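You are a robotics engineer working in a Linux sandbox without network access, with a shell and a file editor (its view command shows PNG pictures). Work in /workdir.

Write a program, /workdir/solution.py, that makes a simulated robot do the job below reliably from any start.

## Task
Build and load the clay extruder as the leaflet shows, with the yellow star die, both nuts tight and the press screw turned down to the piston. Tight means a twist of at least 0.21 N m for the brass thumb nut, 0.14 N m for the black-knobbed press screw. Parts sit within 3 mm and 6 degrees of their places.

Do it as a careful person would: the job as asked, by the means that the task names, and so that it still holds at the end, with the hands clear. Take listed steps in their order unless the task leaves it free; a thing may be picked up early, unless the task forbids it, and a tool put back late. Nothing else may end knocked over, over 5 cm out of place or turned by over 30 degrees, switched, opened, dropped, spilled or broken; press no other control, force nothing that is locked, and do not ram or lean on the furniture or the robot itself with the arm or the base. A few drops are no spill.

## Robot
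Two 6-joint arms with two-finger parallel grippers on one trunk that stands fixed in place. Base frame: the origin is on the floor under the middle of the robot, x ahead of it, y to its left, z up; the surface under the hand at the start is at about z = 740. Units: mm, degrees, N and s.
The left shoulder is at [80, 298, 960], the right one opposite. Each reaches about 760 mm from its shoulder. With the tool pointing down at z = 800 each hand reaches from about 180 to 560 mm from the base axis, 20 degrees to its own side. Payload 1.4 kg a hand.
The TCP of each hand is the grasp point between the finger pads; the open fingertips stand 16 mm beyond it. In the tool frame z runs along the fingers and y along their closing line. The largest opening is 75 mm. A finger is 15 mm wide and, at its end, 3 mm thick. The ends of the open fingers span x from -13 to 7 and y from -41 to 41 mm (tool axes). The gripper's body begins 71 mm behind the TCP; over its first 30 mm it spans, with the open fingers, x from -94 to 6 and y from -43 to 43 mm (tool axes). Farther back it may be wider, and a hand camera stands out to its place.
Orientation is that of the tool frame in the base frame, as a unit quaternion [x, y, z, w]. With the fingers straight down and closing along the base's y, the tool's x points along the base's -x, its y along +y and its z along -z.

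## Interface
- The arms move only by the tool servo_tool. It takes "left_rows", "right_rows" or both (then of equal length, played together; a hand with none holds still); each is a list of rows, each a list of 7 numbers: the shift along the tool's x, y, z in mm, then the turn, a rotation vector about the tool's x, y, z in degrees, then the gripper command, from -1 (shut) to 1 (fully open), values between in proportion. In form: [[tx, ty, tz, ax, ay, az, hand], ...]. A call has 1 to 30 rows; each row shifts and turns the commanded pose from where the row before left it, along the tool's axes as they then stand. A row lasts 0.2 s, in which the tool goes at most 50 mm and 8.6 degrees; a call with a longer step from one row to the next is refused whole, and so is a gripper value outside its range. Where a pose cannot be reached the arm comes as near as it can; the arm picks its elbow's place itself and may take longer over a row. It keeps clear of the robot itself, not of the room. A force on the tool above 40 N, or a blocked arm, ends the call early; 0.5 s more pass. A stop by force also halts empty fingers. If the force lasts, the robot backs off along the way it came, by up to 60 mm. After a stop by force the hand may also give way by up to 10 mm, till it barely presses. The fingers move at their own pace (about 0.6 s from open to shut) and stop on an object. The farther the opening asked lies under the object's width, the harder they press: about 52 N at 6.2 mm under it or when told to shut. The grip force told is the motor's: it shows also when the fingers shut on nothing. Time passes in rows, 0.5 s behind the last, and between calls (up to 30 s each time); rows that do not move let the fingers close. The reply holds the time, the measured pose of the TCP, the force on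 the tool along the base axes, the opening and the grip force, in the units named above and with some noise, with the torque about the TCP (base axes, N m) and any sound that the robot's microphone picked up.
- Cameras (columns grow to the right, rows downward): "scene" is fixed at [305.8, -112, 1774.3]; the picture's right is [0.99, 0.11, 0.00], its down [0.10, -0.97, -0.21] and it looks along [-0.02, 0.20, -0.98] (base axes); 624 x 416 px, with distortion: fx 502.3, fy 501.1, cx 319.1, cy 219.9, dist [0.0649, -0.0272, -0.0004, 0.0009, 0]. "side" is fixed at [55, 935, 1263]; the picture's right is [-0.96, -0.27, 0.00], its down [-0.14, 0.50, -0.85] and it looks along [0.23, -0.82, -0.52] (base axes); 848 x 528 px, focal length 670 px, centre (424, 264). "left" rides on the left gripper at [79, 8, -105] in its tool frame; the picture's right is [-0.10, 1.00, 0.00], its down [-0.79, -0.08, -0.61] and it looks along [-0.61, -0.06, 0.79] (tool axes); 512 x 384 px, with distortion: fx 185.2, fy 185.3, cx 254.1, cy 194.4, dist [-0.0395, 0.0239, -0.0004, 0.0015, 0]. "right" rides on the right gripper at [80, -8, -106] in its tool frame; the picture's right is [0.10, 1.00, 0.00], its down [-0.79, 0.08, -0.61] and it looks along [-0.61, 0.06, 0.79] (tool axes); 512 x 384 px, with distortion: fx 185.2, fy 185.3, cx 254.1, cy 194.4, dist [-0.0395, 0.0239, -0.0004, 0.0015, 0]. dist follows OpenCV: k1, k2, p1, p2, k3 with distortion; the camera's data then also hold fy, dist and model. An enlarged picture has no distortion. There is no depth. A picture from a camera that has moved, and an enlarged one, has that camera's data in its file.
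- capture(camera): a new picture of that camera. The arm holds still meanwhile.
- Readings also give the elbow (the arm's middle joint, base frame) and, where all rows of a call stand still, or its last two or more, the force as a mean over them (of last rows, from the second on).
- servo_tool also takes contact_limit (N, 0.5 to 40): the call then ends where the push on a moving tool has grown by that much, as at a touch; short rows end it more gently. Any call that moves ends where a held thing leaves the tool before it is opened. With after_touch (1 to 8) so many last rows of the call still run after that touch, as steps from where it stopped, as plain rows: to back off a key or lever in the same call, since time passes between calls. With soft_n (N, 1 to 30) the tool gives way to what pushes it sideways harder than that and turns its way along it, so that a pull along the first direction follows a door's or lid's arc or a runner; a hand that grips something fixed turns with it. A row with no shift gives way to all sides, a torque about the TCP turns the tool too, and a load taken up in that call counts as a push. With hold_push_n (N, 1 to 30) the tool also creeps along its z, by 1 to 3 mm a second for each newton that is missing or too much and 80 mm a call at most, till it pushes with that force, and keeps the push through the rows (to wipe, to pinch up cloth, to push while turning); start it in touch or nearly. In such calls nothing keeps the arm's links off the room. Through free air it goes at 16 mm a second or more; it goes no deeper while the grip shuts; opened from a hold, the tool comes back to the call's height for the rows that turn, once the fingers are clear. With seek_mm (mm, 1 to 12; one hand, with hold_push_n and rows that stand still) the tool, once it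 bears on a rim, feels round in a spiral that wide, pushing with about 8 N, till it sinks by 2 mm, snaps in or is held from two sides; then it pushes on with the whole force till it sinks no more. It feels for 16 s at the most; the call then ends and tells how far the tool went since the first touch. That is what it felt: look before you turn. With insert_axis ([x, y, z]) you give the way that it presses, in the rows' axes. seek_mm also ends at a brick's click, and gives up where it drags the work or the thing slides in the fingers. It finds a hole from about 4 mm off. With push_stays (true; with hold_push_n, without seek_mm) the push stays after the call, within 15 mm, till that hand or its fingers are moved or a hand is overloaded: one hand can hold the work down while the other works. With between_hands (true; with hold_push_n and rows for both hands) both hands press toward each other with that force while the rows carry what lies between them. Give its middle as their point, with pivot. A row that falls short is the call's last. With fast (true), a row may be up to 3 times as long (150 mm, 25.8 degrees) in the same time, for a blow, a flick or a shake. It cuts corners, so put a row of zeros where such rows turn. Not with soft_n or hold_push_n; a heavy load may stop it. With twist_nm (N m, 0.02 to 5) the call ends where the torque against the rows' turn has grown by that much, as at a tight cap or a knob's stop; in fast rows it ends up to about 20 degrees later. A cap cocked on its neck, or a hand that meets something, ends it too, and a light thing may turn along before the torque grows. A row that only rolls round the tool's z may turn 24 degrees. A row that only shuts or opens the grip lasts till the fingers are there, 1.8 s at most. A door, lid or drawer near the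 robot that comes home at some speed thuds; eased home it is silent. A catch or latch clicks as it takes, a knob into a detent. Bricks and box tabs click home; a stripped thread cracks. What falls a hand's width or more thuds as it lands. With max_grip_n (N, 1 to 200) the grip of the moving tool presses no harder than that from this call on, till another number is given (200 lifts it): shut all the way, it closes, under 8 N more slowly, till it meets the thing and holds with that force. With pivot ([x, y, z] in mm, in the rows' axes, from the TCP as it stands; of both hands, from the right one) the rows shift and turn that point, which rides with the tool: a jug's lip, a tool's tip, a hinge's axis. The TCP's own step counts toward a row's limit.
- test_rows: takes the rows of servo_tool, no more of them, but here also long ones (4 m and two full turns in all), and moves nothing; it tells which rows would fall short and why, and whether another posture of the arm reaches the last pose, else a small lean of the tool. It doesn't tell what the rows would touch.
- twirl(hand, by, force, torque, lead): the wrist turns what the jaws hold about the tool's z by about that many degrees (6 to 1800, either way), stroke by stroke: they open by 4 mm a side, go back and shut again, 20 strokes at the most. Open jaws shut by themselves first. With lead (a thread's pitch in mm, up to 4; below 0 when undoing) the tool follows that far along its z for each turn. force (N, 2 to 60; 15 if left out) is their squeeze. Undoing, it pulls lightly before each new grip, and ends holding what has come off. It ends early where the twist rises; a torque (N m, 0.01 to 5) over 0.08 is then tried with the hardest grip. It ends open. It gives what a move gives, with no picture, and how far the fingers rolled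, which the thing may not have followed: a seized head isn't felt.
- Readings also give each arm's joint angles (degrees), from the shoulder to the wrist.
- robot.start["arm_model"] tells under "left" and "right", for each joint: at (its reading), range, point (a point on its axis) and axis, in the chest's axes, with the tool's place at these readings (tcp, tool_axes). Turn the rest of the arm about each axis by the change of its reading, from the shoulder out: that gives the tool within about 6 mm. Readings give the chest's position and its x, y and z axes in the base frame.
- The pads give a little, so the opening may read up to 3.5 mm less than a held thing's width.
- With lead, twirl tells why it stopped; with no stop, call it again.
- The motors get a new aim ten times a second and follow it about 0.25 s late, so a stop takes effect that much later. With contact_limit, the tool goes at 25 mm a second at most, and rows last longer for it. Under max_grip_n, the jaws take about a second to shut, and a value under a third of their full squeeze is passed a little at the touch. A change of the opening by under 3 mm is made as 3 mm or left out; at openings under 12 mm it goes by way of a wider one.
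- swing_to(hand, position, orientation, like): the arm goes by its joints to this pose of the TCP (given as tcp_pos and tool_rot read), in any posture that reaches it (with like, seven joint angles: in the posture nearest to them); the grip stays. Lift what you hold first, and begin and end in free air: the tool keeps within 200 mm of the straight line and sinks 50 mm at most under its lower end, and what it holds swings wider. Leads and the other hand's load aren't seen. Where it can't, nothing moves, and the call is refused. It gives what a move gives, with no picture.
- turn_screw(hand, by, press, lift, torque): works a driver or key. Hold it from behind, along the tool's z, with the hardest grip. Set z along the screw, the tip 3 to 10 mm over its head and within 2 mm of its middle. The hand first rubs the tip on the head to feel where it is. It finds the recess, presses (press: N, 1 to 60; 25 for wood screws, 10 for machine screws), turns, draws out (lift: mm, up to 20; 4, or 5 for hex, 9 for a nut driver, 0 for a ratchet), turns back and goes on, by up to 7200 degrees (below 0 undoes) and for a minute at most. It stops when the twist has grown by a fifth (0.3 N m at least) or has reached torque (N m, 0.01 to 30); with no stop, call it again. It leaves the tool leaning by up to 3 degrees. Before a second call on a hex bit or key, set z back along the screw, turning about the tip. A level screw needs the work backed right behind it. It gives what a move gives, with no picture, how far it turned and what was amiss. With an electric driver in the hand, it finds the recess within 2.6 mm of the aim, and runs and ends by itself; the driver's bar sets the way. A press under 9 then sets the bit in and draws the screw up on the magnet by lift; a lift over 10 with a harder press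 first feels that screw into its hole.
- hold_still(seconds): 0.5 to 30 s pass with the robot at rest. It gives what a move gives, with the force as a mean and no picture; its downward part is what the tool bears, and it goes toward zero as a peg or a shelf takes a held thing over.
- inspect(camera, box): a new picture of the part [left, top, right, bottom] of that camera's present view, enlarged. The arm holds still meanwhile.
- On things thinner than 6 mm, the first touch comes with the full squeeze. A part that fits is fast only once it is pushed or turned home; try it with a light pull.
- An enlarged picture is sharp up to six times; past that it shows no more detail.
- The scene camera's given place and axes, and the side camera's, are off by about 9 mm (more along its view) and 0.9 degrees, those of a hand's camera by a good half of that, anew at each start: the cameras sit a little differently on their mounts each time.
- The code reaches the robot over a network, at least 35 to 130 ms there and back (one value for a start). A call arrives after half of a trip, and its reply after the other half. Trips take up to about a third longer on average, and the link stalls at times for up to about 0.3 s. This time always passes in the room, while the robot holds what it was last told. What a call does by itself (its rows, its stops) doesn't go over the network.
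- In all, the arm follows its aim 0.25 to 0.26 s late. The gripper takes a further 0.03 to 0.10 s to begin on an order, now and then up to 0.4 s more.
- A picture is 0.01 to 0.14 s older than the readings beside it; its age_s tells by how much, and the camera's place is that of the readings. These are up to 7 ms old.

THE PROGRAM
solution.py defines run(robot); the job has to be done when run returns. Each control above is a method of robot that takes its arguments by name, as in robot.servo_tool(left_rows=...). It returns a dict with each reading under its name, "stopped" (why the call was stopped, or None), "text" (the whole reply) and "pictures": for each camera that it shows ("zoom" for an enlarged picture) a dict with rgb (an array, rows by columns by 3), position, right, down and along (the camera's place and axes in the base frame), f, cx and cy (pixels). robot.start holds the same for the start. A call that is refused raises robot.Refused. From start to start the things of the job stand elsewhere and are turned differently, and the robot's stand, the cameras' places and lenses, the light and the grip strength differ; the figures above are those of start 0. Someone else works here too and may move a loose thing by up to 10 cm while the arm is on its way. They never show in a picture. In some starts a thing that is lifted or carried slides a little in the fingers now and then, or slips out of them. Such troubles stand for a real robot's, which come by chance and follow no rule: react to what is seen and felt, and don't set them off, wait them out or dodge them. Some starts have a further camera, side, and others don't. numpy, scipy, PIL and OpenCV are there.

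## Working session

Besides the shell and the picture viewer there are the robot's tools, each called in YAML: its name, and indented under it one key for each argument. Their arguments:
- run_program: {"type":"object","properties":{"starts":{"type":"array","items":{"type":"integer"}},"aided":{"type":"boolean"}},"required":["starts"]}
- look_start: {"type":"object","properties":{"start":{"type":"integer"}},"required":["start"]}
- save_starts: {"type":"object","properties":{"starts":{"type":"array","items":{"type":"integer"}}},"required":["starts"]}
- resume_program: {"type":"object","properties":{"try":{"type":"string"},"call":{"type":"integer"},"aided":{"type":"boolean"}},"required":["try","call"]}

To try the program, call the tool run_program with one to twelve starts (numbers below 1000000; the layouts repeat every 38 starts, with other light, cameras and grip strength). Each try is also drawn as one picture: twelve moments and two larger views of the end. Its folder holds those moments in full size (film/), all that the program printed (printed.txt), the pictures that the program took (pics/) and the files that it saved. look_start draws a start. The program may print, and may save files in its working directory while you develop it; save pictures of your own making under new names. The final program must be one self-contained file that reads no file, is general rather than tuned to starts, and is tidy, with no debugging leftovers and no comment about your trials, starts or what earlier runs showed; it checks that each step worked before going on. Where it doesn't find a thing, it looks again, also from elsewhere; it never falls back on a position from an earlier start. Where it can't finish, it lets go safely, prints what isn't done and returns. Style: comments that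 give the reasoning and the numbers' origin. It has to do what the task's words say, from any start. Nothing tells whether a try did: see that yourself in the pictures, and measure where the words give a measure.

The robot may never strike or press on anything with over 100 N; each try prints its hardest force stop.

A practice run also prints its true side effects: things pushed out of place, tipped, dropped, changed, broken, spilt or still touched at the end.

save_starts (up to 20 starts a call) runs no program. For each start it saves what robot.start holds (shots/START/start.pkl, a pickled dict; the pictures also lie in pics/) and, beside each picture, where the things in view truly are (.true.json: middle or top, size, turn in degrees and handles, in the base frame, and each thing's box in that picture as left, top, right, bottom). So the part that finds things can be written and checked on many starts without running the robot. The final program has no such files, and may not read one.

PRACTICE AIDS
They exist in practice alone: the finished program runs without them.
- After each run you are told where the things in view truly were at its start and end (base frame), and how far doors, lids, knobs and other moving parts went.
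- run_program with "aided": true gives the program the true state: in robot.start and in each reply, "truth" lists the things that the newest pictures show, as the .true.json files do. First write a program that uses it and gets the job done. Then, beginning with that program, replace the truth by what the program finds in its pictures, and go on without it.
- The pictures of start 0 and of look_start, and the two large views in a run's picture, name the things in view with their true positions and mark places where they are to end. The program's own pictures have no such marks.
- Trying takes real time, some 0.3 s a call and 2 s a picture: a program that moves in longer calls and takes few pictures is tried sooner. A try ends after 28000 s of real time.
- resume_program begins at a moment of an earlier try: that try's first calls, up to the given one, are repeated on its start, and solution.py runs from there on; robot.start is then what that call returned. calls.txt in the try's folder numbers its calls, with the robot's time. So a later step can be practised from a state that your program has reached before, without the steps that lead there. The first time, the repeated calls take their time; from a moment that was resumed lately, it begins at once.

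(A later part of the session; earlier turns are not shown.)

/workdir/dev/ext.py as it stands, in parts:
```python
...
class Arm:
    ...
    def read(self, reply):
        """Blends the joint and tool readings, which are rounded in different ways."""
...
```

```bash
cd /workdir; for d in runs/052_start*; do echo -n "$d "; grep "scene stand" $d/log.txt | tail -1 | cut -d']' -f2- | tr '\n' ' '; grep "   stand \|]   stand" $d/log.txt | tail -1 | cut -d']' -f2-; done; python3 - <<'E'
import glob,re
for d in ('runs/052_start204','runs/052_start97','runs/052_start36'):
    L=open(d+'/log.txt').read().split('\n'); out=[]; cur=[]
    for l in L:
        if ' tight ' in l:
            a=l.split('tight')[1].split(); cur.append((float(a[0]),float(a[1]),float(a[2]),float(re.findall(r'[-\d.]+',l.split('] [')[-1])[-1])))
        elif cur and 'drift' not in l and 'TEXT' not in l:
            out.append(cur); cur=[]
    c=out[0]
    print(d); print(' est',' '.join(f'{t[0]:.2f}' for t in c)); print(' ft ',' '.join(f'{t[3]:.2f}' for t in c)); print(' ang',' '.join(f'{t[1]:.0f}' for t in c)); print(' wid',' '.join(f'{t[2]:.1f}' for t in c))
E
```

```text
runs/052_start204    scene stand 0.68 2190.4 [-0.39  0.21 -0.09  0.02  0.04  0.27]    stand 0.74 280.0 [ 1.39  1.07  1.46  0.27 -0.03 -0.17]
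runs/052_start28    scene stand 0.73 1393.1 [-0.16 -0.09 -0.03  0.02 -0.07 -0.06]    stand 0.62 435.1 [-0.64  1.08  0.53 -0.06 -0.04 -1.23]
runs/052_start29    scene stand 0.72 1379.3 [-0.19 -0.05  0.01 -0.05  0.04  0.05]    stand 0.66 367.8 [-1.51  2.19  0.53  0.27 -0.12  0.09]
runs/052_start30    scene stand 0.72 1671.4 [-0.37  0.25 -0.01  0.04 -0.07 -0.13]    stand 0.67 455.3 [ 0.08  0.15  0.68  0.08 -0.16 -0.26]
runs/052_start31    scene stand 0.72 1246.6 [ 0.14 -0.12  0.04  0.01  0.08 -0.03]    stand 0.73 462.9 [ 0.45 -1.7   1.25  0.22 -0.02 -0.09]
runs/052_start32    scene stand 0.77 1875.8 [-0.13  0.8  -0.07  0.03  0.06 -0.47]    stand 0.63 341.1 [ 0.31  1.58  0.27  0.2   0.29 -0.07]
runs/052_start33    scene stand 0.77 1788.6 [-0.    0.24 -0.03  0.   -0.01  0.06]    stand 0.73 420.2 [-0.99  0.8   0.79  0.02  0.24 -0.95]
runs/052_start34    scene stand 0.72 1367.1 [ 0.28  0.33 -0.    0.    0.01 -0.16]    stand 0.75 348.0 [-0.13 -2.12  0.71  0.24  0.15  0.69]
runs/052_start35    scene stand 0.77 1324.7 [-0.86 -0.13 -0.02 -0.1  -0.02 -0.12]    stand 0.67 421.8 [-1.05 -0.32  0.63 -0.02 -0.02 -0.43]
runs/052_start36    scene stand 0.76 1376.2 [-0.36  0.28 -0.02 -0.01 -0.02 -0.03]    stand 0.64 323.8 [-1.06  0.79  0.14  0.2   0.14 -0.48]
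runs/052_start37    scene stand 0.8 1460.2 [ 0.22 -0.01  0.1   0.   -0.02 -0.06]    stand 0.72 372.6 [-0.09  0.06  0.11 -0.08  0.19 -0.47]
runs/052_start97    scene stand 0.75 1626.7 [-1.29 -0.31  0.06  0.    0.02 -0.65]    stand 0.78 310.4 [-1.61  1.89  1.28  0.01  0.07 -0.35]
runs/052_start204
 est 0.09 0.17 0.16 0.16 0.20 0.23 0.27 0.20 0.27 0.29 0.29 0.32 0.37 0.38 0.39 0.30 0.33 0.20 0.22 0.14 0.18 0.10 0.06 -0.01 -0.06 -0.09 0.03 0.12 0.16 0.28 0.34 0.36 0.46 0.45 0.42 0.45 0.52
 ft  0.22 0.10 0.12 0.19 0.18 0.17 0.23 0.27 0.29 0.24 0.24 0.31 0.22 0.28 0.26 0.17 0.20 0.17 0.18 0.17 0.06 0.10 0.06 -0.06 -0.04 -0.05 0.00 0.11 0.18 0.24 0.40 0.32 0.33 0.33 0.35 0.39 0.43
 ang -1 -1 -2 -3 -4 -5 -6 -7 -8 -8 -9 -10 -11 -12 -13 -14 -15 -17 -18 -19 -20 -22 -23 -24 -25 -26 -27 -27 -28 -28 -29 -30 -30 -31 -33 -33 -34
 wid 28.8 28.8 28.8 28.8 28.8 28.8 28.8 28.8 28.8 28.8 28.6 28.6 28.6 28.6 28.6 28.6 28.6 28.3 28.3 28.0 28.0 28.0 27.7 27.4 27.4 27.2 26.9 26.9 26.9 26.9 26.9 26.9 26.9 26.9 26.9 26.9 26.6
runs/052_start97
 est 0.18 0.05 0.01 -0.04 -0.09 0.07 -0.10 -0.10 0.03 0.06 0.02 0.06 0.13 0.09 0.09 0.07 0.20 0.09 0.18 0.16 0.18 0.14 0.15 0.14 0.07 0.22 0.22 0.21 0.20 0.36 0.31 0.31 0.34 0.36 0.32 0.39 0.35 0.37 0.38 0.37 0.38 0.42 0.45 0.52
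 ft  0.06 0.09 0.11 0.01 0.02 0.03 -0.04 -0.01 0.03 0.05 0.15 0.11 0.05 0.19 0.13 0.19 0.15 0.16 0.14 0.13 0.19 0.12 0.20 0.19 0.21 0.13 0.24 0.42 0.39 0.26 0.47 0.29 0.25 0.53 0.21 0.38 0.45 0.39 0.40 0.45 0.45 0.42 0.53 0.45
 ang -0 -2 -3 -4 -5 -6 -7 -8 -9 -10 -11 -12 -13 -14 -15 -16 -16 -18 -18 -19 -20 -22 -22 -23 -25 -25 -26 -27 -28 -29 -30 -31 -32 -33 -34 -34 -36 -37 -38 -39 -40 -40 -41 -42
 wid 28.5 28.3 28.3 28.1 27.9 27.9 27.6 26.9 26.9 26.9 26.9 26.9 26.8 26.8 26.8 26.8 26.8 26.8 26.8 26.8 26.8 26.8 26.7 26.7 26.7 26.7 26.7 26.7 26.7 26.7 26.7 26.7 26.7 26.7 26.7 26.8 26.8 26.8 26.8 26.8 26.8 26.8 26.8 26.8
runs/052_start36
 est 0.08 0.09 0.08 0.07 -0.00 0.01 0.04 0.15 0.09 0.12 0.21 0.20 0.21 0.27 0.27 0.27 0.25 0.29 0.30 0.27 0.28 0.36 0.40 0.37 0.40 0.44 0.44 0.46 0.47
 ft  0.10 0.07 0.00 0.03 0.02 -0.07 -0.03 0.06 -0.06 0.11 0.11 0.12 0.22 0.18 0.17 0.22 0.21 0.25 0.26 0.24 0.31 0.33 0.25 0.28 0.36 0.31 0.42 0.43 0.35
 ang -0 -1 -2 -4 -5 -6 -7 -7 -9 -9 -10 -11 -12 -12 -13 -14 -15 -16 -17 -18 -19 -20 -20 -22 -22 -23 -24 -25 -26
 wid 28.4 28.3 28.1 28.0 27.9 27.7 27.6 27.4 27.2 27.2 27.0 27.0 27.0 27.0 27.0 27.0 27.0 27.0 27.0 27.0 27.0 27.0 27.0 27.0 27.0 27.0 27.0 27.0 27.0
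```

```bash
cd /workdir; cat src/00_head.py src/10_poses.py src/30_vision.py; cat build.py
```

```text
"""Builds and loads the clay extruder in the leaflet's order.

The scene camera finds the parts roughly. Each hand camera is calibrated on the
stand and its board, and then measures each part before it is gripped, in the
fingers and at its seat, by fitting the part's edges to enlarged pictures.

Lengths are in mm, angles in degrees. Poses are 4 x 4 matrices in the stand's
frame unless said otherwise: its origin lies on the board under the middle of
the stand, z points up and y along the line of the two rods.
"""
from collections import namedtuple
from contextlib import suppress
from functools import cached_property, lru_cache
from itertools import product

import cv2
import numpy as np
from scipy.spatial.transform import Rotation


class Setback(Exception):
    """A step did not go as planned; the job looks again and tries anew."""


class Stuck(Setback):
    """The hand or its load does not come free."""


# ---------------------------------------------------------------------- poses

def pose(axes=np.eye(3), at=(0, 0, 0)):
    T = np.eye(4)
    T[:3, :3], T[:3, 3] = axes, at
    return T


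def shift(x=0, y=0, z=0):
    return pose(at=(x, y, z))


def turn(i, j, degrees):
    """The turn that takes axis i toward axis j."""
    T = np.eye(4)
    T[i, i] = T[j, j] = np.cos(np.radians(degrees))
    T[j, i] = np.sin(np.radians(degrees))
    T[i, j] = -T[j, i]
    return T


def Rx(degrees):
    return turn(1, 2, degrees)


def Ry(degrees):
    return turn(2, 0, degrees)


def Rz(degrees):
    return turn(0, 1, degrees)


def inv(T):
    return pose(T[:3, :3].T, -T[:3, :3].T @ T[:3, 3])


def apply(T, points):
    return np.asarray(points, float) @ T[:3, :3].T + T[:3, 3]


def twist(x):
    """The pose, or stack of poses, for a shift and a rotation vector."""
    x = np.asarray(x, float)
    T = np.zeros(x.shape[:-1] + (4, 4))
    T[..., :3, :3] = Rotation.from_rotvec(x[..., 3:], degrees=True).as_matrix()
    T[..., :3, 3], T[..., 3, 3] = x[..., :3], 1
    return T


def untwist(T):
    return np.r_[T[:3, 3], Rotation.from_matrix(T[:3, :3]).as_rotvec(degrees=True)]


def adjoint(T):
    """Carries a small twist from T's own frame into its parent's frame."""
    A = np.zeros((6, 6))
    A[:3, :3] = A[3:, 3:] = T[:3, :3]
    A[:3, 3:] = np.radians(np.cross(np.eye(3), T[:3, 3])) @ T[:3, :3]
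    return A


def carried(cov, T):
    return adjoint(T) @ cov @ adjoint(T).T


def spread(*sigmas):
    """The covariance of a twist: six sigmas, or one each for shift and turn."""
    return np.diag(np.square(np.repeat(sigmas, 6 // len(sigmas)), dtype=float))


def norm(v):
    return np.linalg.norm(v, axis=-1)


def lean(T):
    """How far T's z axis is from pointing straight up."""
    return np.degrees(np.arccos(np.clip(T[2, 2], -1, 1)))


def heading(T):
    return np.degrees(np.arctan2(T[1, 0] - T[0, 1], T[0, 0] + T[1, 1]))


# --------------------------------------------------------------- edge fitting

Fit = namedtuple("Fit", "pose cov score count")


class View:
    """One picture and its lens."""

    def __init__(self, picture):
        self.rgb = np.ascontiguousarray(np.asarray(picture["rgb"])[..., :3])
        self.size = np.array(self.rgb.shape[1::-1])
        self.f = float(picture["f"])
        self.centre = np.array([picture["cx"], picture["cy"]]) - .5   # pixel middles are whole here
        # The root evens out the contrast between dark and bright regions.
        self.tone = np.sqrt(cv2.GaussianBlur(self.rgb.astype(np.float32), (0, 0), .8) + 10)
        self.maps, self.place = {}, camera_place(picture)

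    def project(self, points):
        return points[..., :2] / np.maximum(points[..., 2:], 1) * self.f + self.centre

    def shows(self, pixels):
        inside = (pixels > 2) & (pixels < self.size - 3)
        return inside[..., 0] & inside[..., 1]

    def sample(self, image, pixels):
        flat = pixels.reshape(len(pixels), -1, 2).astype(np.float32)
        values = cv2.remap(image, flat, None, cv2.INTER_LINEAR, borderMode=cv2.BORDER_REPLICATE)
        return values.reshape(*pixels.shape[:-1], -1)

    def edge_maps(self, blur):
        """For eight directions, how clear an edge runs near each pixel (0 to 1)."""
        if blur not in self.maps:
            image = cv2.GaussianBlur(self.tone, (0, 0), blur / 2)
            gx, gy = (cv2.Sobel(image, cv2.CV_32F, *d) / 4 for d in ((1, 0), (0, 1)))
            xx, xy, yy = (cv2.transform(g, np.ones((1, 3))) for g in (gx * gx, gx * gy, gy * gy))
            maps = []
            for a in np.arange(8) * np.pi / 4:
                excess = (xx - yy) * float(np.cos(a)) + xy * float(2 * np.sin(a))
                clear = np.maximum(excess, 0)
                clear /= clear + (xx + yy - excess) / 2 + 1 / blur
                maps.append(cv2.GaussianBlur(clear, (0, 0), blur * .7))
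            self.maps[blur] = np.array(maps)
        return self.maps[blur]

    def rate(self, poses, edges, blur):
        """How well the edges meet those of the picture, for each of many poses."""
        axes = poses[:, :3, :3].transpose(0, 2, 1)
        points = edges[:, :3] @ axes + poses[:, None, :3, 3]
        pixels = self.project(points)
        ways = self.project(points + .1 * edges[:, 3:6] @ axes) - pixels
        across = np.round(np.arctan2(ways[..., 0], -ways[..., 1]) * 8 / np.pi).astype(int) % 8
        at = np.clip(np.round(pixels).astype(int), 0, self.size - 1)
        values = np.where(self.shows(pixels), self.edge_maps(blur)[across, at[..., 1], at[..., 0]], .1)
        return values @ edges[:, 6] / edges[:, 6].sum()

    def steps(self, T, edges, reach):
        """The steps of colour across each edge point: their offsets (px), how clear
        they are, and how the point's own offset changes with a twist of T."""
        points, ways = apply(T, edges[:, :3]), edges[:, 3:6] @ T[:3, :3].T
        pixels = self.project(points)
        along = self.project(points + .1 * ways) - pixels
        along /= norm(along)[:, None] + 1e-12
        across = np.c_[-along[:, 1], along[:, 0]]
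        offsets = np.arange(-reach - 1., reach + 2)
        grid = (pixels[:, None, None] + offsets[:, None, None] * across[:, None, None]
                + np.array([-1.5, 0, 1.5])[:, None] * along[:, None, None])
        colours = self.sample(self.tone, grid).mean(2)
        slope = norm(colours[:, 2:] - colours[:, :-2])
        before, here, after = slope[:, :-2], slope[:, 1:-1], slope[:, 2:]
        peak = (here >= before) & (here > after)
        between = peak * (before - after) / np.minimum(2 * (before - 2 * here + after), -1e-6)
        depth = points[:, 2:]
        pull = self.f / depth * np.c_[across, -(across * points[:, :2] / depth).sum(1)] @ T[:3, :3]
        jacobian = np.c_[pull, np.radians(np.cross(edges[:, :3], pull))]
        return offsets[2:-2] + between, peak * here ** 2 / (here ** 2 + 1), jacobian


class Sight:
    """Pictures from one place of a camera, and the things that may stand in the way.

    Poses of shapes are in the camera's frame in visible, search and fit.
    """

    def __init__(self, views, camera, doubt, hiders):
        self.views, self.camera, self.doubt, self.hiders = views, camera, doubt, hiders

    def visible(self, shape, T, but=None):
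        edges = shape.edges(inv(T)[:3, 3])
        points = apply(T, edges[:, :3])
        keep = (points[:, 2] > 20) & np.any([v.shows(v.project(points)) for v in self.views], 0)
        world = inv(self.camera)
        others = [(h.shape, world @ h.place) for h in self.hiders if h is not but]
        for other, at in [(shape, T)] + others:
            rays = points[keep] / norm(points[keep])[:, None]
            if (norm(np.cross(rays, apply(at, other.middle))) < other.reach).any():
                local = inv(at)
                keep[keep] = ~other.hides(apply(local, points[keep]), local[:3, 3])
        return edges[keep]

    def rate(self, shape, places, blur):
        """How well the shape fits at each of many places (stand's frame), seen with a blur in mm."""
        view, poses = self.views[0], inv(self.camera) @ places
        edges = np.random.default_rng(0).permutation(self.visible(shape, poses[0]))[:70]
        if len(edges) < 8:
            return np.full(len(places), .1)
        return view.rate(poses, edges, int(np.clip(blur * view.f / poses[0, 2, 3], 2, 10)))

    def search(self, shape, guess, cov, but=None, tries=1500):
        """The merit and pose of the best of many random poses about the guess, narrowed down in rounds."""
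        view, random = self.views[0], np.random.default_rng(0)
        edges = self.visible(shape, guess, but)
        edges = random.permutation(edges[view.shows(view.project(apply(guess, edges[:, :3])))])[:140]
        if len(edges) < 8:
            return 0, guess
        root = np.linalg.cholesky(cov)
        draws = np.vstack([np.zeros(6), random.normal(size=(tries, 6))])
        for blur, scatter in ((5, .3), (3, .15), (2, .07), (2, 0)):
            merit = view.rate(guess @ twist(draws @ root.T), edges, blur) - .002 * norm(draws) ** 2
            best = draws[np.argsort(-merit)[:tries // 50]]
            draws = np.repeat(best, 25, 0)
            draws = np.vstack([best, draws + scatter * random.normal(size=draws.shape)])
        return merit.max(), guess @ twist(root @ best[0])

    def fit(self, shape, guess, cov, start=None, but=None, widths=(4, 2.5, 1.5, 1, 1)):
        """Draws the shape's edges onto the nearest steps of colour, ever more choosily.

        The score is the share of the edge points that end on a clear step.
        """
        T, prior = guess if start is None else start, np.linalg.inv(cov)
        for width in widths:
            edges = self.visible(shape, T, but)
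            shown = [edges[v.shows(v.project(apply(T, edges[:, :3])))] for v in self.views]
            weight = np.vstack(shown)[:, 6]
            if len(weight) < 8:
                return Fit(guess, cov, 0, 0)
            found = [v.steps(T, e, int(3 * width + 2)) for v, e in zip(self.views, shown) if len(e)]
            offsets, clear, jacobian = (np.vstack(part) for part in zip(*found))
            gone, step = untwist(inv(guess) @ T), np.zeros(6)
            for _ in range(4):
                miss = offsets - (jacobian @ step)[:, None]
                share = clear * np.exp(-.5 * (miss / width) ** 2)
                total = share.sum(1)
                trust = weight * total / (total + .25) / (2 * width) ** 2
                information = jacobian.T @ (jacobian * trust[:, None]) + prior
                pull = jacobian.T @ (trust * (share * miss).sum(1) / (total + 1e-9))
                step += np.linalg.solve(information, pull - prior @ (gone + step))
            T = T @ twist(step)
        return Fit(T, np.linalg.inv(information), weight @ share.max(1) / weight.sum(), weight.sum())

    def find(self, shape, guess, cov, but=None, wide=False):
        """Fits a shape in the stand's frame; cov is the doubt about the guess in its own axes.

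        Blur makes a thing look some tenths of a mm too large or small, so that part
        of its seeming distance is taken for an illusion and removed again.
        """
        guess = inv(self.camera) @ guess
        cov = cov + carried(self.doubt, inv(guess))
        ray = np.r_[shape.middle - inv(guess)[:3, 3], 0, 0, 0] * .35 / shape.reach
        loose = cov + np.outer(ray, ray)
        fits = [self.fit(shape, guess, loose, guess, but)]
        if wide:
            start = self.search(shape, guess, loose, but)[1]
            fits += [self.fit(shape, guess, loose, start, but, widths) for widths in ((4, 2.5, 1.5, 1), (1.5, 1, 1))]
        best = max(fits, key=lambda found: found.score)
        moved = cov @ np.linalg.solve(loose, untwist(inv(guess) @ best.pose))
        return best._replace(pose=self.camera @ guess @ twist(moved))

    def greenish(self, points):
        """Whether a third of these points (stand's frame) show at least a fifth less red than green."""
        view = self.views[0]
        red, green, _ = view.sample(view.rgb, view.project(apply(inv(self.camera), points))).T
        return (red < .8 * green).mean() > 1 / 3

    def find_camera(self, wide=False):
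        """Fits the bench, before anything is touched, and so tells where the camera truly is."""
        found = self.find(BENCH, np.eye(4), spread(.01, .001), wide=wide)
        camera = inv(found.pose) @ self.camera
        return found._replace(pose=camera, cov=carried(found.cov, inv(camera)))


def camera_place(picture):
    """Where the robot believes the camera to be, in its base frame."""
    axes = np.array([picture["right"], picture["down"], picture["along"]], float).T
    return pose(Rotation.from_matrix(axes).as_matrix(), picture["position"])


def zoom(robot, name, points=None, margin=1.15):
    """A picture without distortion of these points (camera's frame), or of the whole view."""
    lens = robot.start["pictures"][name]
    size = np.array(np.shape(lens["rgb"])[1::-1])
    low, high = np.zeros(2), size
    if points is not None:
        pixels = points[:, :2] / np.maximum(points[:, 2:], 20) * lens["f"] + [lens["cx"], lens["cy"]]
        low, high = np.clip(pixels.min(0), 0, size), np.clip(pixels.max(0), 0, size)
        half = size / 2 * np.clip(margin * ((high - low) / size).max(), 1 / 6, 1)
        middle = np.clip((low + high) / 2, half, size - half)
        low, high = middle - half, middle + half
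    box = [int(round(v)) for v in (*low, *high)]
    return View(robot.inspect(camera=name, box=box)["pictures"]["zoom"])

"""build.py [final | tail.py ...]: joins src/*.py into dev/ext.py; solution.py = that plus optional dev tails. final strips say()/checkpoint() lines."""
import glob,sys,re
src=''.join(open(f).read() for f in sorted(glob.glob('/workdir/src/*.py'))).rstrip()+'\n'
open('/workdir/dev/ext.py','w').write(src)
if len(sys.argv)>1 and sys.argv[1]=='final':open('/workdir/solution.py','w').write(re.sub(r'(?m)^ *(say|checkpoint)\(.*\n','',src))
elif len(sys.argv)>1:open('/workdir/solution.py','w').write(src+'\n\n'+''.join(open('/workdir/dev/'+t).read() for t in sys.argv[1:]))
```

```bash
cd /workdir; cat src/20_shapes.py src/45_hand.py; sed -n 1,106p src/60_plan.py
```

```text
# --------------------------------------------------------------------- shapes

class Box:
    def __init__(self, half_x, half_y, bottom, top, x=0, y=0):
        self.low = np.array([x - half_x, y - half_y, bottom], float)
        self.high = np.array([x + half_x, y + half_y, top], float)
        self.middle = (self.low + self.high) / 2

    def span(self, start, way):
        """How far along each ray the solid begins and ends."""
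        a, b = (self.low - start) / way, (self.high - start) / way
        return np.minimum(a, b).max(1), np.maximum(a, b).min(1)

    def distance(self, points):
        d = np.maximum(self.low - points, points - self.high)
        return norm(np.maximum(d, 0)) + np.minimum(d.max(1), 0)


class Cylinder(Box):
    def __init__(self, radius, bottom, top, x=0, y=0):
        super().__init__(radius, radius, bottom, top, x, y)
        self.radius, self.axis = radius, np.array([x, y], float)

    def span(self, start, way):
        off, flat = start[:, :2] - self.axis, way[:, :2]
        a, b = (flat ** 2).sum(1), (off * flat).sum(1)
        root = np.sqrt(np.maximum(b * b - a * ((off ** 2).sum(1) - self.radius ** 2), 0))
        low, high = ((z[2] - start[:, 2]) / way[:, 2] for z in (self.low, self.high))
        return (np.maximum((-b - root) / a, np.minimum(low, high)),
                np.minimum((-b + root) / a, np.maximum(low, high)))

    def distance(self, points):
        out = np.hypot(*(points[:, :2] - self.axis).T) - self.radius
        up = np.maximum(self.low[2] - points[:, 2], points[:, 2] - self.high[2])
        return np.hypot(np.maximum(out, 0), np.maximum(up, 0)) + np.minimum(np.maximum(out, up), 0)


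class Shape:
    """Solids, which block the view and the hand, and the edges that a picture shows.

    An edge point is a row of place, direction and weight; the weight is lower
    for edges that shadows and reflections often spoil.
    """

    def __init__(self, *solids, holes=()):
        self.solids, self.holes = solids, holes
        self.fixed, self.walls, self.rims = np.zeros((0, 7)), [], []
        self.low = np.min([s.low for s in solids], 0)
        self.high = np.max([s.high for s in solids], 0)
        self.corners = np.array(np.meshgrid(*zip(self.low, self.high))).reshape(3, 8).T
        self.middle, self.reach = (self.low + self.high) / 2, norm(self.high - self.low) / 2

    def curve(self, points, ways, weight=1):
        rows = np.c_[points, ways / norm(ways)[:, None], np.full(len(points), weight)]
        self.fixed = np.vstack([self.fixed, rows])
        return self

    def line(self, a, b, weight=1):
        way = np.subtract(b, a)
        n = int(np.clip(norm(way) / 4, 3, 30))
        return self.curve(a + np.outer((np.arange(n) + .5) / n, way), np.tile(way, (n, 1)), weight)

    def rectangle(self, half_x, half_y, z, x=0, y=0, weight=1):
        ends = [(x + half_x * i, y + half_y * j, z) for i, j in ((1, 1), (-1, 1), (-1, -1), (1, -1))]
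        for k in range(4):
            self.line(ends[k], ends[k - 1], weight)
        return self

    def circle(self, radius, z, x=0, y=0, weight=1):
        a = np.linspace(0, 2 * np.pi, 48 if radius > 12 else 24, endpoint=False)
        points = np.c_[x + radius * np.cos(a), y + radius * np.sin(a), z + 0 * a]
        return self.curve(points, np.c_[-np.sin(a), np.cos(a), 0 * a], weight)

    def wall(self, radius, bottom, top, x=0, y=0, weight=1):
        """A round wall, whose two outlines depend on where it is seen from."""
        n = int(np.clip((top - bottom) / 3, 3, 20))
        self.walls.append((x, y, radius, bottom + (top - bottom) * (np.arange(n) + .5) / n, weight))
        return self

    def rim(self, points, face):
        """A closed edge of a black thing, which shows well only where it is the outline.
        Face is 1 if the flat side next to it looks up, and -1 if down."""
        ways = np.roll(points, -1, 0) - np.roll(points, 1, 0)
        self.rims.append((slice(len(self.fixed), len(self.fixed) + len(points)), face))
        return self.curve(points, ways)

    def edges(self, eye):
        rows = [self.fixed.copy()]
        for span, face in self.rims:
            rim = rows[0][span]
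            toward = eye - rim[:, :3]
            rim[:, 6] *= np.where((toward * rim[:, :3])[:, :2].sum(1) * face * toward[:, 2] < 0, 1, .1)
        for x, y, radius, heights, weight in self.walls:
            toward = np.arctan2(eye[1] - y, eye[0] - x)
            aside = np.arccos(min(radius / (np.hypot(eye[0] - x, eye[1] - y) + 1e-9), 1))
            for a in (toward + aside, toward - aside) if aside > .5 else ():
                row = [x + radius * np.cos(a), y + radius * np.sin(a), 0, 0, 0, 1, weight]
                rows.append(row + np.outer(heights, np.eye(7)[2]))
        return np.vstack(rows)

    def hides(self, points, eye):
        """Which points lie behind more than a graze of the solids."""
        length = norm(eye - points)
        way = (eye - points) / length[:, None] + 1e-9
        inside = np.zeros(len(points))
        for solid in self.solids:
            a, b = solid.span(points, way)
            a, b = np.maximum(a, 0), np.minimum(b, length)
            inside += np.maximum(b - a, 0)
            for hole in self.holes:
                c, d = hole.span(points, way)
                inside -= np.maximum(np.minimum(d, b) - np.maximum(c, a), 0)
        return inside > 1.5

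    def distance(self, points):
        return np.min([solid.distance(points) for solid in self.solids], 0)

    @cached_property
    def skin(self):
        """Points all over the outside, to test it against other things."""
        points = [self.fixed[:, :3]]
        for x, y, radius, heights, _ in self.walls:
            a, z = (g.ravel() for g in np.meshgrid(np.arange(12) * np.pi / 6, heights[::2]))
            points.append(np.c_[x + radius * np.cos(a), y + radius * np.sin(a), z])
        return np.vstack(points)


class Thing:
    """A shape at a place."""

    def __init__(self, shape, place=np.eye(4)):
        self.shape, self.place = shape, place

    @property
    def middle(self):
        return apply(self.place, self.shape.middle)

    def surround(self, margin):
        corners = self.shape.corners
        return apply(self.place, corners + margin * np.sign(corners - self.shape.middle))

    def distance(self, points):
        return self.shape.distance(apply(inv(self.place), points))


class Group:
    """Things that are fitted as one, in the frame of the first."""

    def __init__(self, *things):
        self.members = [(thing.shape, inv(things[0].place) @ thing.place) for thing in things]
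        self.middle, self.reach = things[0].shape.middle, things[0].shape.reach

    def edges(self, eye):
        rows = [(shape.edges(apply(inv(at), eye)), at) for shape, at in self.members]
        return np.vstack([np.c_[apply(at, e[:, :3]), e[:, 3:6] @ at[:3, :3].T, e[:, 6]] for e, at in rows])

    def hides(self, points, eye):
        return np.any([shape.hides(apply(inv(at), points), apply(inv(at), eye)) for shape, at in self.members], 0)


# All sizes below were measured by fitting these models to enlarged pictures.
TABLE = -12                     # the board is 12 thick
BOARD = Box(150, 380, TABLE, 0, x=-45)
BLOCK = Box(30, 30, 0, 30, x=45, y=-200)
RODS, ROD_TOP, ROD_NECK = (57, -57), 151.1, 134.3     # a rod is thinner above its neck


def stand_shape():
    posts = [Cylinder(r, z0, z1, y=y) for y in RODS for r, z0, z1 in ((8.9, 12, 42), (3.8, 42, 151))]
    s = Shape(Box(48, 85, 0, 12), *posts)
    s.rectangle(48, 85, 12).rectangle(48, 85, 0, weight=.3).rectangle(26, 26, 12, weight=.5)
    for y in RODS:
        s.circle(9, 42, y=y).wall(9, 17, 42, y=y, weight=.3)
        s.wall(3.9, 42, 137, y=y).wall(3.9, 137, 149, y=y).circle(3.05, ROD_TOP, y=y, weight=.5)
    return s


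def bench_shape():
    """The board with its wooden block, and the stand where it is at the start."""
    stand = stand_shape()
    s = Shape(BLOCK, *stand.solids)
    s.fixed, s.walls = stand.fixed, stand.walls
    s.rectangle(150, 380, 0, x=-45, weight=.7)
    return s.rectangle(30, 30, 30, 45, -200, weight=.5).circle(6.45, 30, 45, -200)


def tile_shape():
    s = Shape(Box(24.9, 24.9, .9, 11.1), Box(24.1, 24.1, 0, 12))      # its edges are rounded
    for half, z in ((24.1, 0), (24.9, .9), (24.9, 11.1), (24.1, 12)):
        s.rectangle(half, half, z, weight=.7)
    return s


def holder_shape():
    s = Shape(Box(72, 29, 0, 12), holes=(Cylinder(23.7, 8, 12), Cylinder(15, 0, 8)))
    s.rectangle(72, 29, 12).rectangle(72, 29, 0, weight=.4)
    s.circle(23.7, 12).circle(23.7, 8, weight=.4).circle(15, 8).circle(15, 0, weight=.4)
    for x in RODS:
        s.circle(4.7, 12, x).circle(4.7, 0, x)
    return s


def puck_shape(radius, height, inset, rise):
    """A cylinder whose rims are chamfered by inset and rise."""
    s = Shape(Cylinder(radius, rise, height - rise), Cylinder(radius - inset, 0, rise),
              Cylinder(radius - inset, height - rise, height))
    for face, rim in ((0, rise), (height, height - rise)):
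        s.circle(radius - inset, face, weight=.7).circle(radius, rim, weight=.7)
    return s.wall(radius, rise, height - rise)


def barrel_shape():
    s = Shape(Cylinder(27.5, 0, 60), holes=(Cylinder(20, 9, 60), Cylinder(23.7, 0, 9)))
    s.circle(27.5, 60).circle(20, 60).wall(27.5, 9, 60).circle(27.8, 8.1).circle(27.8, 2.1)
    return s.circle(27.5, 0, weight=.4).circle(23.7, 0)


def spacer_shape():
    s = Shape(Cylinder(7.8, 0, 74)).wall(7.8, 0, 74)
    return s.circle(7.8, 74).circle(4.3, 74).circle(7.8, 0).circle(4.3, 0)


def yoke_shape():
    s = Shape(Box(72, 18, 0, 10), Cylinder(12.7, 10, 15))
    s.rectangle(72, 18, 10).rectangle(72, 18, 0, weight=.4)
    s.circle(12.7, 15).circle(12.7, 10, weight=.5).circle(6.3, 15).circle(6.3, 0)
    for x in RODS:
        s.circle(4.55, 10, x).circle(4.55, 0, x)
    return s


def nut_shape():
    s = Shape(Cylinder(14.5, 5, 15), Cylinder(7.5, 0, 5)).wall(14.5, 5, 15).wall(7.5, 0, 5)
    s.circle(14.5, 15).circle(14.5, 5, weight=.6).circle(4.25, 15)
    return s.circle(7.5, 0).circle(7.5, 5).circle(4.7, 0)


def screw_shape():
    s = Shape(Cylinder(20.5, 57.7, 72), Cylinder(5, 0, 53), Cylinder(11, 53, 57.7))
    s.wall(5.4, 2, 52).circle(3.7, 0, weight=.3).circle(9, 53.2, weight=.3).wall(22.3, 57.7, 69.5)
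    a = np.arange(60) * np.pi / 30
    out, along = np.c_[np.cos(a), np.sin(a), 0 * a], np.c_[-np.sin(a), np.cos(a), 0 * a]
    for z in 3.3 + 4 * np.arange(12):       # the thread's crests
        s.curve(5.5 * out[::6] + (0, 0, z), along[::6], .7)
    for z, radius, face in ((72, 18.7, 1), (69.5, 21.7, 1), (57.7, 21.7, -1)):      # the six-lobed knob
        s.rim((radius + 1.3 * np.cos(6 * a))[:, None] * out + (0, 0, z), face)
    return s


STAND, BENCH = stand_shape(), bench_shape()
GROUND = Thing(Shape(BOARD, Box(900, 900, TABLE - 50, TABLE)))
# The leaflet is an A3 card that leans back by 30 degrees; its origin is the middle of its foot.
LEAFLET = Shape(Box(152, 210, -6, 0, x=152)).rectangle(152, 210, 0, x=152)
LEAFLET_LEAN = Ry(-60.3)
# The slab that the arms stand on, in the robot's base frame.
PLATFORM = Shape(Box(121, 435, 790, 862, x=40))
# What the robot keeps its hands out of, as test_rows tells: the slab and a column at each shoulder.
BODY = Thing(Shape(*PLATFORM.solids, *(Cylinder(64, 862, 1010, 60, y) for y in (300, -300))))


# ------------------------------------------------------------ the hand's bulk

# A finger is a wedge, measured in pictures (tool axes): at each z, its back edge's x and its thickness.
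FINGER_Z = (-67, -60, -52, -48, -38, -20, 1, 15.7)
FINGER_BACK = (-97, -97, -97, -80, -60, -40, -20, -6.5)
FINGER_THICK = (25, 25, 22, 21, 17.5, 11, 7, 3)
FINGER_FRONT = 6.3


@lru_cache
def finger_shape(width):
    """Both fingers as stacks of boxes, a little too large, for what they hide."""
    boxes = []
    for z0, z1 in ((-60, -40), (-40, -20), (-20, -2), (-2, 8), (8, 17.5)):
        back, thick = np.interp(z0, FINGER_Z, FINGER_BACK) - 1, np.interp(z0, FINGER_Z, FINGER_THICK) + 2
        front = FINGER_FRONT + 1.5
        boxes += [Box((front - back) / 2, thick / 2, z0, z1, (front + back) / 2, y * (width + thick - 2) / 2)
                  for y in (-1, 1)]
    return Shape(*boxes)


def ball_grid(xs, ys, zs, radius):
    points = np.array(np.meshgrid(xs, ys, zs)).reshape(3, -1).T
    return np.c_[points, np.full(len(points), radius)]


@lru_cache
def hand_balls(width):
    """The hand as balls (x, y, z, radius) in the tool's frame; the fingers' are mere points."""
    balls = []
    for z in np.linspace(FINGER_Z[0], FINGER_Z[-1], 21):
        back, thick = np.interp(z, FINGER_Z, FINGER_BACK), np.interp(z, FINGER_Z, FINGER_THICK)
        xs = np.linspace(back, FINGER_FRONT, int((FINGER_FRONT - back) / 6) + 2)
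        for side in (-1, 1):
            balls.append(ball_grid(xs, side * (width / 2 + thick), z, 0))
            balls.append(ball_grid(xs[[0, -1]], side * (width / 2 + thick * np.array([0, .33, .67])), z, 0))
            balls.append(ball_grid(xs[1:-1:2], side * width / 2, z, 0))
    balls += [ball_grid(np.linspace(-87, 1, 10), np.linspace(-35, 35, 8), (-68, -78), 8),   # body
              ball_grid(-44, 0, np.linspace(-95, -185, 7), 31),                             # motor
              ball_grid(-80, (-12, 12), (-90, -105), 14),                                   # its plug
              ball_grid(np.linspace(-10, 75, 10), (-4, 4), -121, 8),                        # stalk
              ball_grid(88, (-8, 8), -116, 28)]                                             # camera
    return np.vstack(balls)


def arm_balls(frames, width):
    """The hand, the wrist's motors and the forearm as balls, for the arm's true frames."""
    hand = hand_balls(round(width))
    wrist = [apply(frames[4], (68, 0, 0)), *np.linspace(frames[2, :3, 3], frames[3, :3, 3], 5),
             frames[4, :3, 3]]
    return np.vstack([np.c_[apply(frames[6], hand[:, :3]), hand[:, 3]], np.c_[wrist, np.full(7, 45)]])


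def clearance(balls, things, enough=30):
    """The least gap between the balls and the things, counted up to enough."""
    points, radii = balls[:, :3], balls[:, 3]
    least = enough
    for thing in things:
        corners = apply(thing.place, thing.shape.corners)
        outside = np.maximum(corners.min(0) - points, points - corners.max(0))
        near = np.maximum(np.maximum(outside[:, 0], outside[:, 1]), outside[:, 2]) - radii < least
        if near.any():
            least = min(least, (thing.distance(points[near]) - radii[near]).min())
    return least


# ------------------------------------------------------------------- planning

HOVER = 45      # the hand waits this far above a grip, which leaves the fingertips above any part
SHALLOW = 4.5   # a seat less deep than this is within the error of the hand's height
RIM = 4.5       # so far beside its seat, a part is sure to land on the rim
STROKE = 120    # one turn of the hand; it is a multiple of the knob's 60 degrees and keeps off the joints' ends


def gap(arm, q, things, width=None, held=None, enough=30):
    """The room round the arm, and the thing in its hand (tool's frame), at these readings."""
    frames, width = arm.model.shoulder @ links(q + arm.model.zero), arm.width if width is None else width
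    balls = arm_balls(frames, width)
    # The robot keeps clear of itself by its readings, wherever the hand truly is.
    enough = clearance(arm_balls(SHOULDERS[arm.name] @ links(q), width), [BODY], enough)
    if held:
        skin = apply(frames[6] @ held.place, held.shape.skin)
        balls = np.vstack([balls, np.c_[skin, np.zeros(len(skin))]])
    return clearance(balls, things, enough)


class Site:
    """All ways in which one arm can hold a part at a place and lift it straight up by rise.

    Costs start as those of the posture alone; the slow test for room is added
    only for the grips that come into question.
    """

    def __init__(self, arm, kind, place, rise, things, play=7, slant=60, steepest=61, turns=0):
        """The fingers are open by play beyond the part's width. A tilt of the tool by slant costs 1; beyond
        61 degrees the hand's back strikes the table. The hand must also be free for so many turns of 15 degrees."""
        self.arm, self.kind, self.rise, self.things = arm, kind, rise, things
        self.widths, self.turns = kind.widths + play, np.arange(turns + 1)
        self.tools = kind.alike(place)[None] @ kind.grips[:, None]
        self.low, high = (arm.rough_joints(shift(z=z) @ self.tools) for z in (0, rise))
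        self.costs = np.mean([np.roll(arm.strain(self.low) + arm.strain(high), k, 1) for k in self.turns], 0) / 2
        tilts = np.degrees(np.arccos(np.clip(-self.tools[..., 2, 2], -1, 1)))
        self.costs += np.where(tilts < steepest, (tilts / slant) ** 2, np.inf)
        # A load makes a stretched arm trail by over 30 mm, at which the robot takes itself for blocked.
        self.costs += (kind.weight * (norm((place - arm.model.shoulder)[:2, 3]) / 1000) ** 2 / 1.1) ** 6
        for tool in arm.failures:       # a pose like one that has failed is tried only if the others are worse
            change = (self.tools - tool)[..., :3, :]
            self.costs += 4 * ((norm(norm(change[..., :3])) < .5) & (norm(change[..., 3]) < 25))
        self.tested = np.zeros(self.costs.shape, bool)

    def test(self, grip, k):
        low, width = self.low[grip, k], self.widths[grip]
        least = 10
        if gap(self.arm, low, [GROUND], width) < 1:
            least = 0
        for q in self.low[grip, k - self.turns[1:]]:
            least = min(least, gap(self.arm, q, self.things, width, enough=10))
        for share in np.linspace(0, 1, 2 + int(self.rise / 35)):
            if least > 1:
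                q = self.arm.rough_joints(shift(z=share * self.rise) @ self.tools[grip, k])
                least = min(least, gap(self.arm, q, self.things, width, enough=10))
        self.costs[grip, k] += ((10 - least) / 4) ** 2 if least > 1 else np.inf
        self.tested[grip, k] = True


Leg = namedtuple("Leg", "cost arm grip start end")


def best_leg(start, end, limit=np.inf):
    """The cheapest grip that serves at both sites, or None if none costs less than the limit."""
    while start.arm is end.arm:
        totals = start.kind.grip_costs + start.costs.min(1) + end.costs.min(1)
        grip = totals.argmin()
        if totals[grip] >= limit:
            return None
        ends = [(site, site.costs[grip].argmin()) for site in (start, end)]
        untested = [(site, k) for site, k in ends if not site.tested[grip, k]]
        if not untested:
            return Leg(totals[grip], start.arm, grip, *(site.tools[grip, k] for site, k in ends))
        untested[0][0].test(grip, untested[0][1])


def best_stroke(site, grips, steps):
    """The grip and first heading with which the arm most easily turns a part by steps of 15 degrees."""
    runs = (np.arange(24)[:, None] - np.arange(steps + 1)) % 24
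    while True:
        totals = site.kind.grip_costs[grips, None] + 2 * site.costs[grips][:, runs].mean(-1)
        row, first = np.unravel_index(totals.argmin(), totals.shape)
        if totals[row, first] == np.inf:
            return None
        untested = [k for k in runs[first] if not site.tested[grips[row], k]]
        if not untested:
            return totals[row, first], grips[row], 15 * first
        site.test(grips[row], untested[0])


class Poke:
    """Stands in for a kind of part at a site where the shut fingertips only push, slanted to any side."""

    grips = np.array([Ry(tilt) @ Rz(roll) @ DOWN @ shift(z=-FINGER_Z[-1])
                      for tilt in range(0, 61, 15) for roll in range(0, 360, 30)])
    widths, weight = np.zeros(len(grips)), 0
    alike = staticmethod(lambda place: place @ NUT.turns)


class Held:
    """Stands in for a kind of part whose only grip is the one that it is in."""

    def __init__(self, part, width):
        self.grips, self.widths = inv(part.place)[None], np.array([width])
        self.weight, self.alike = part.kind.weight, part.kind.alike
```

```bash
cd /workdir; python3 build.py t_common.py t_run.py; rm -rf /tmp/src_055; cp -r src /tmp/src_055; rm -rf runs/050_start*/pics runs/050_start*/fits; df -h . | tail -1
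```

```text
/dev/vda        252G   46G   36G  56% /
```

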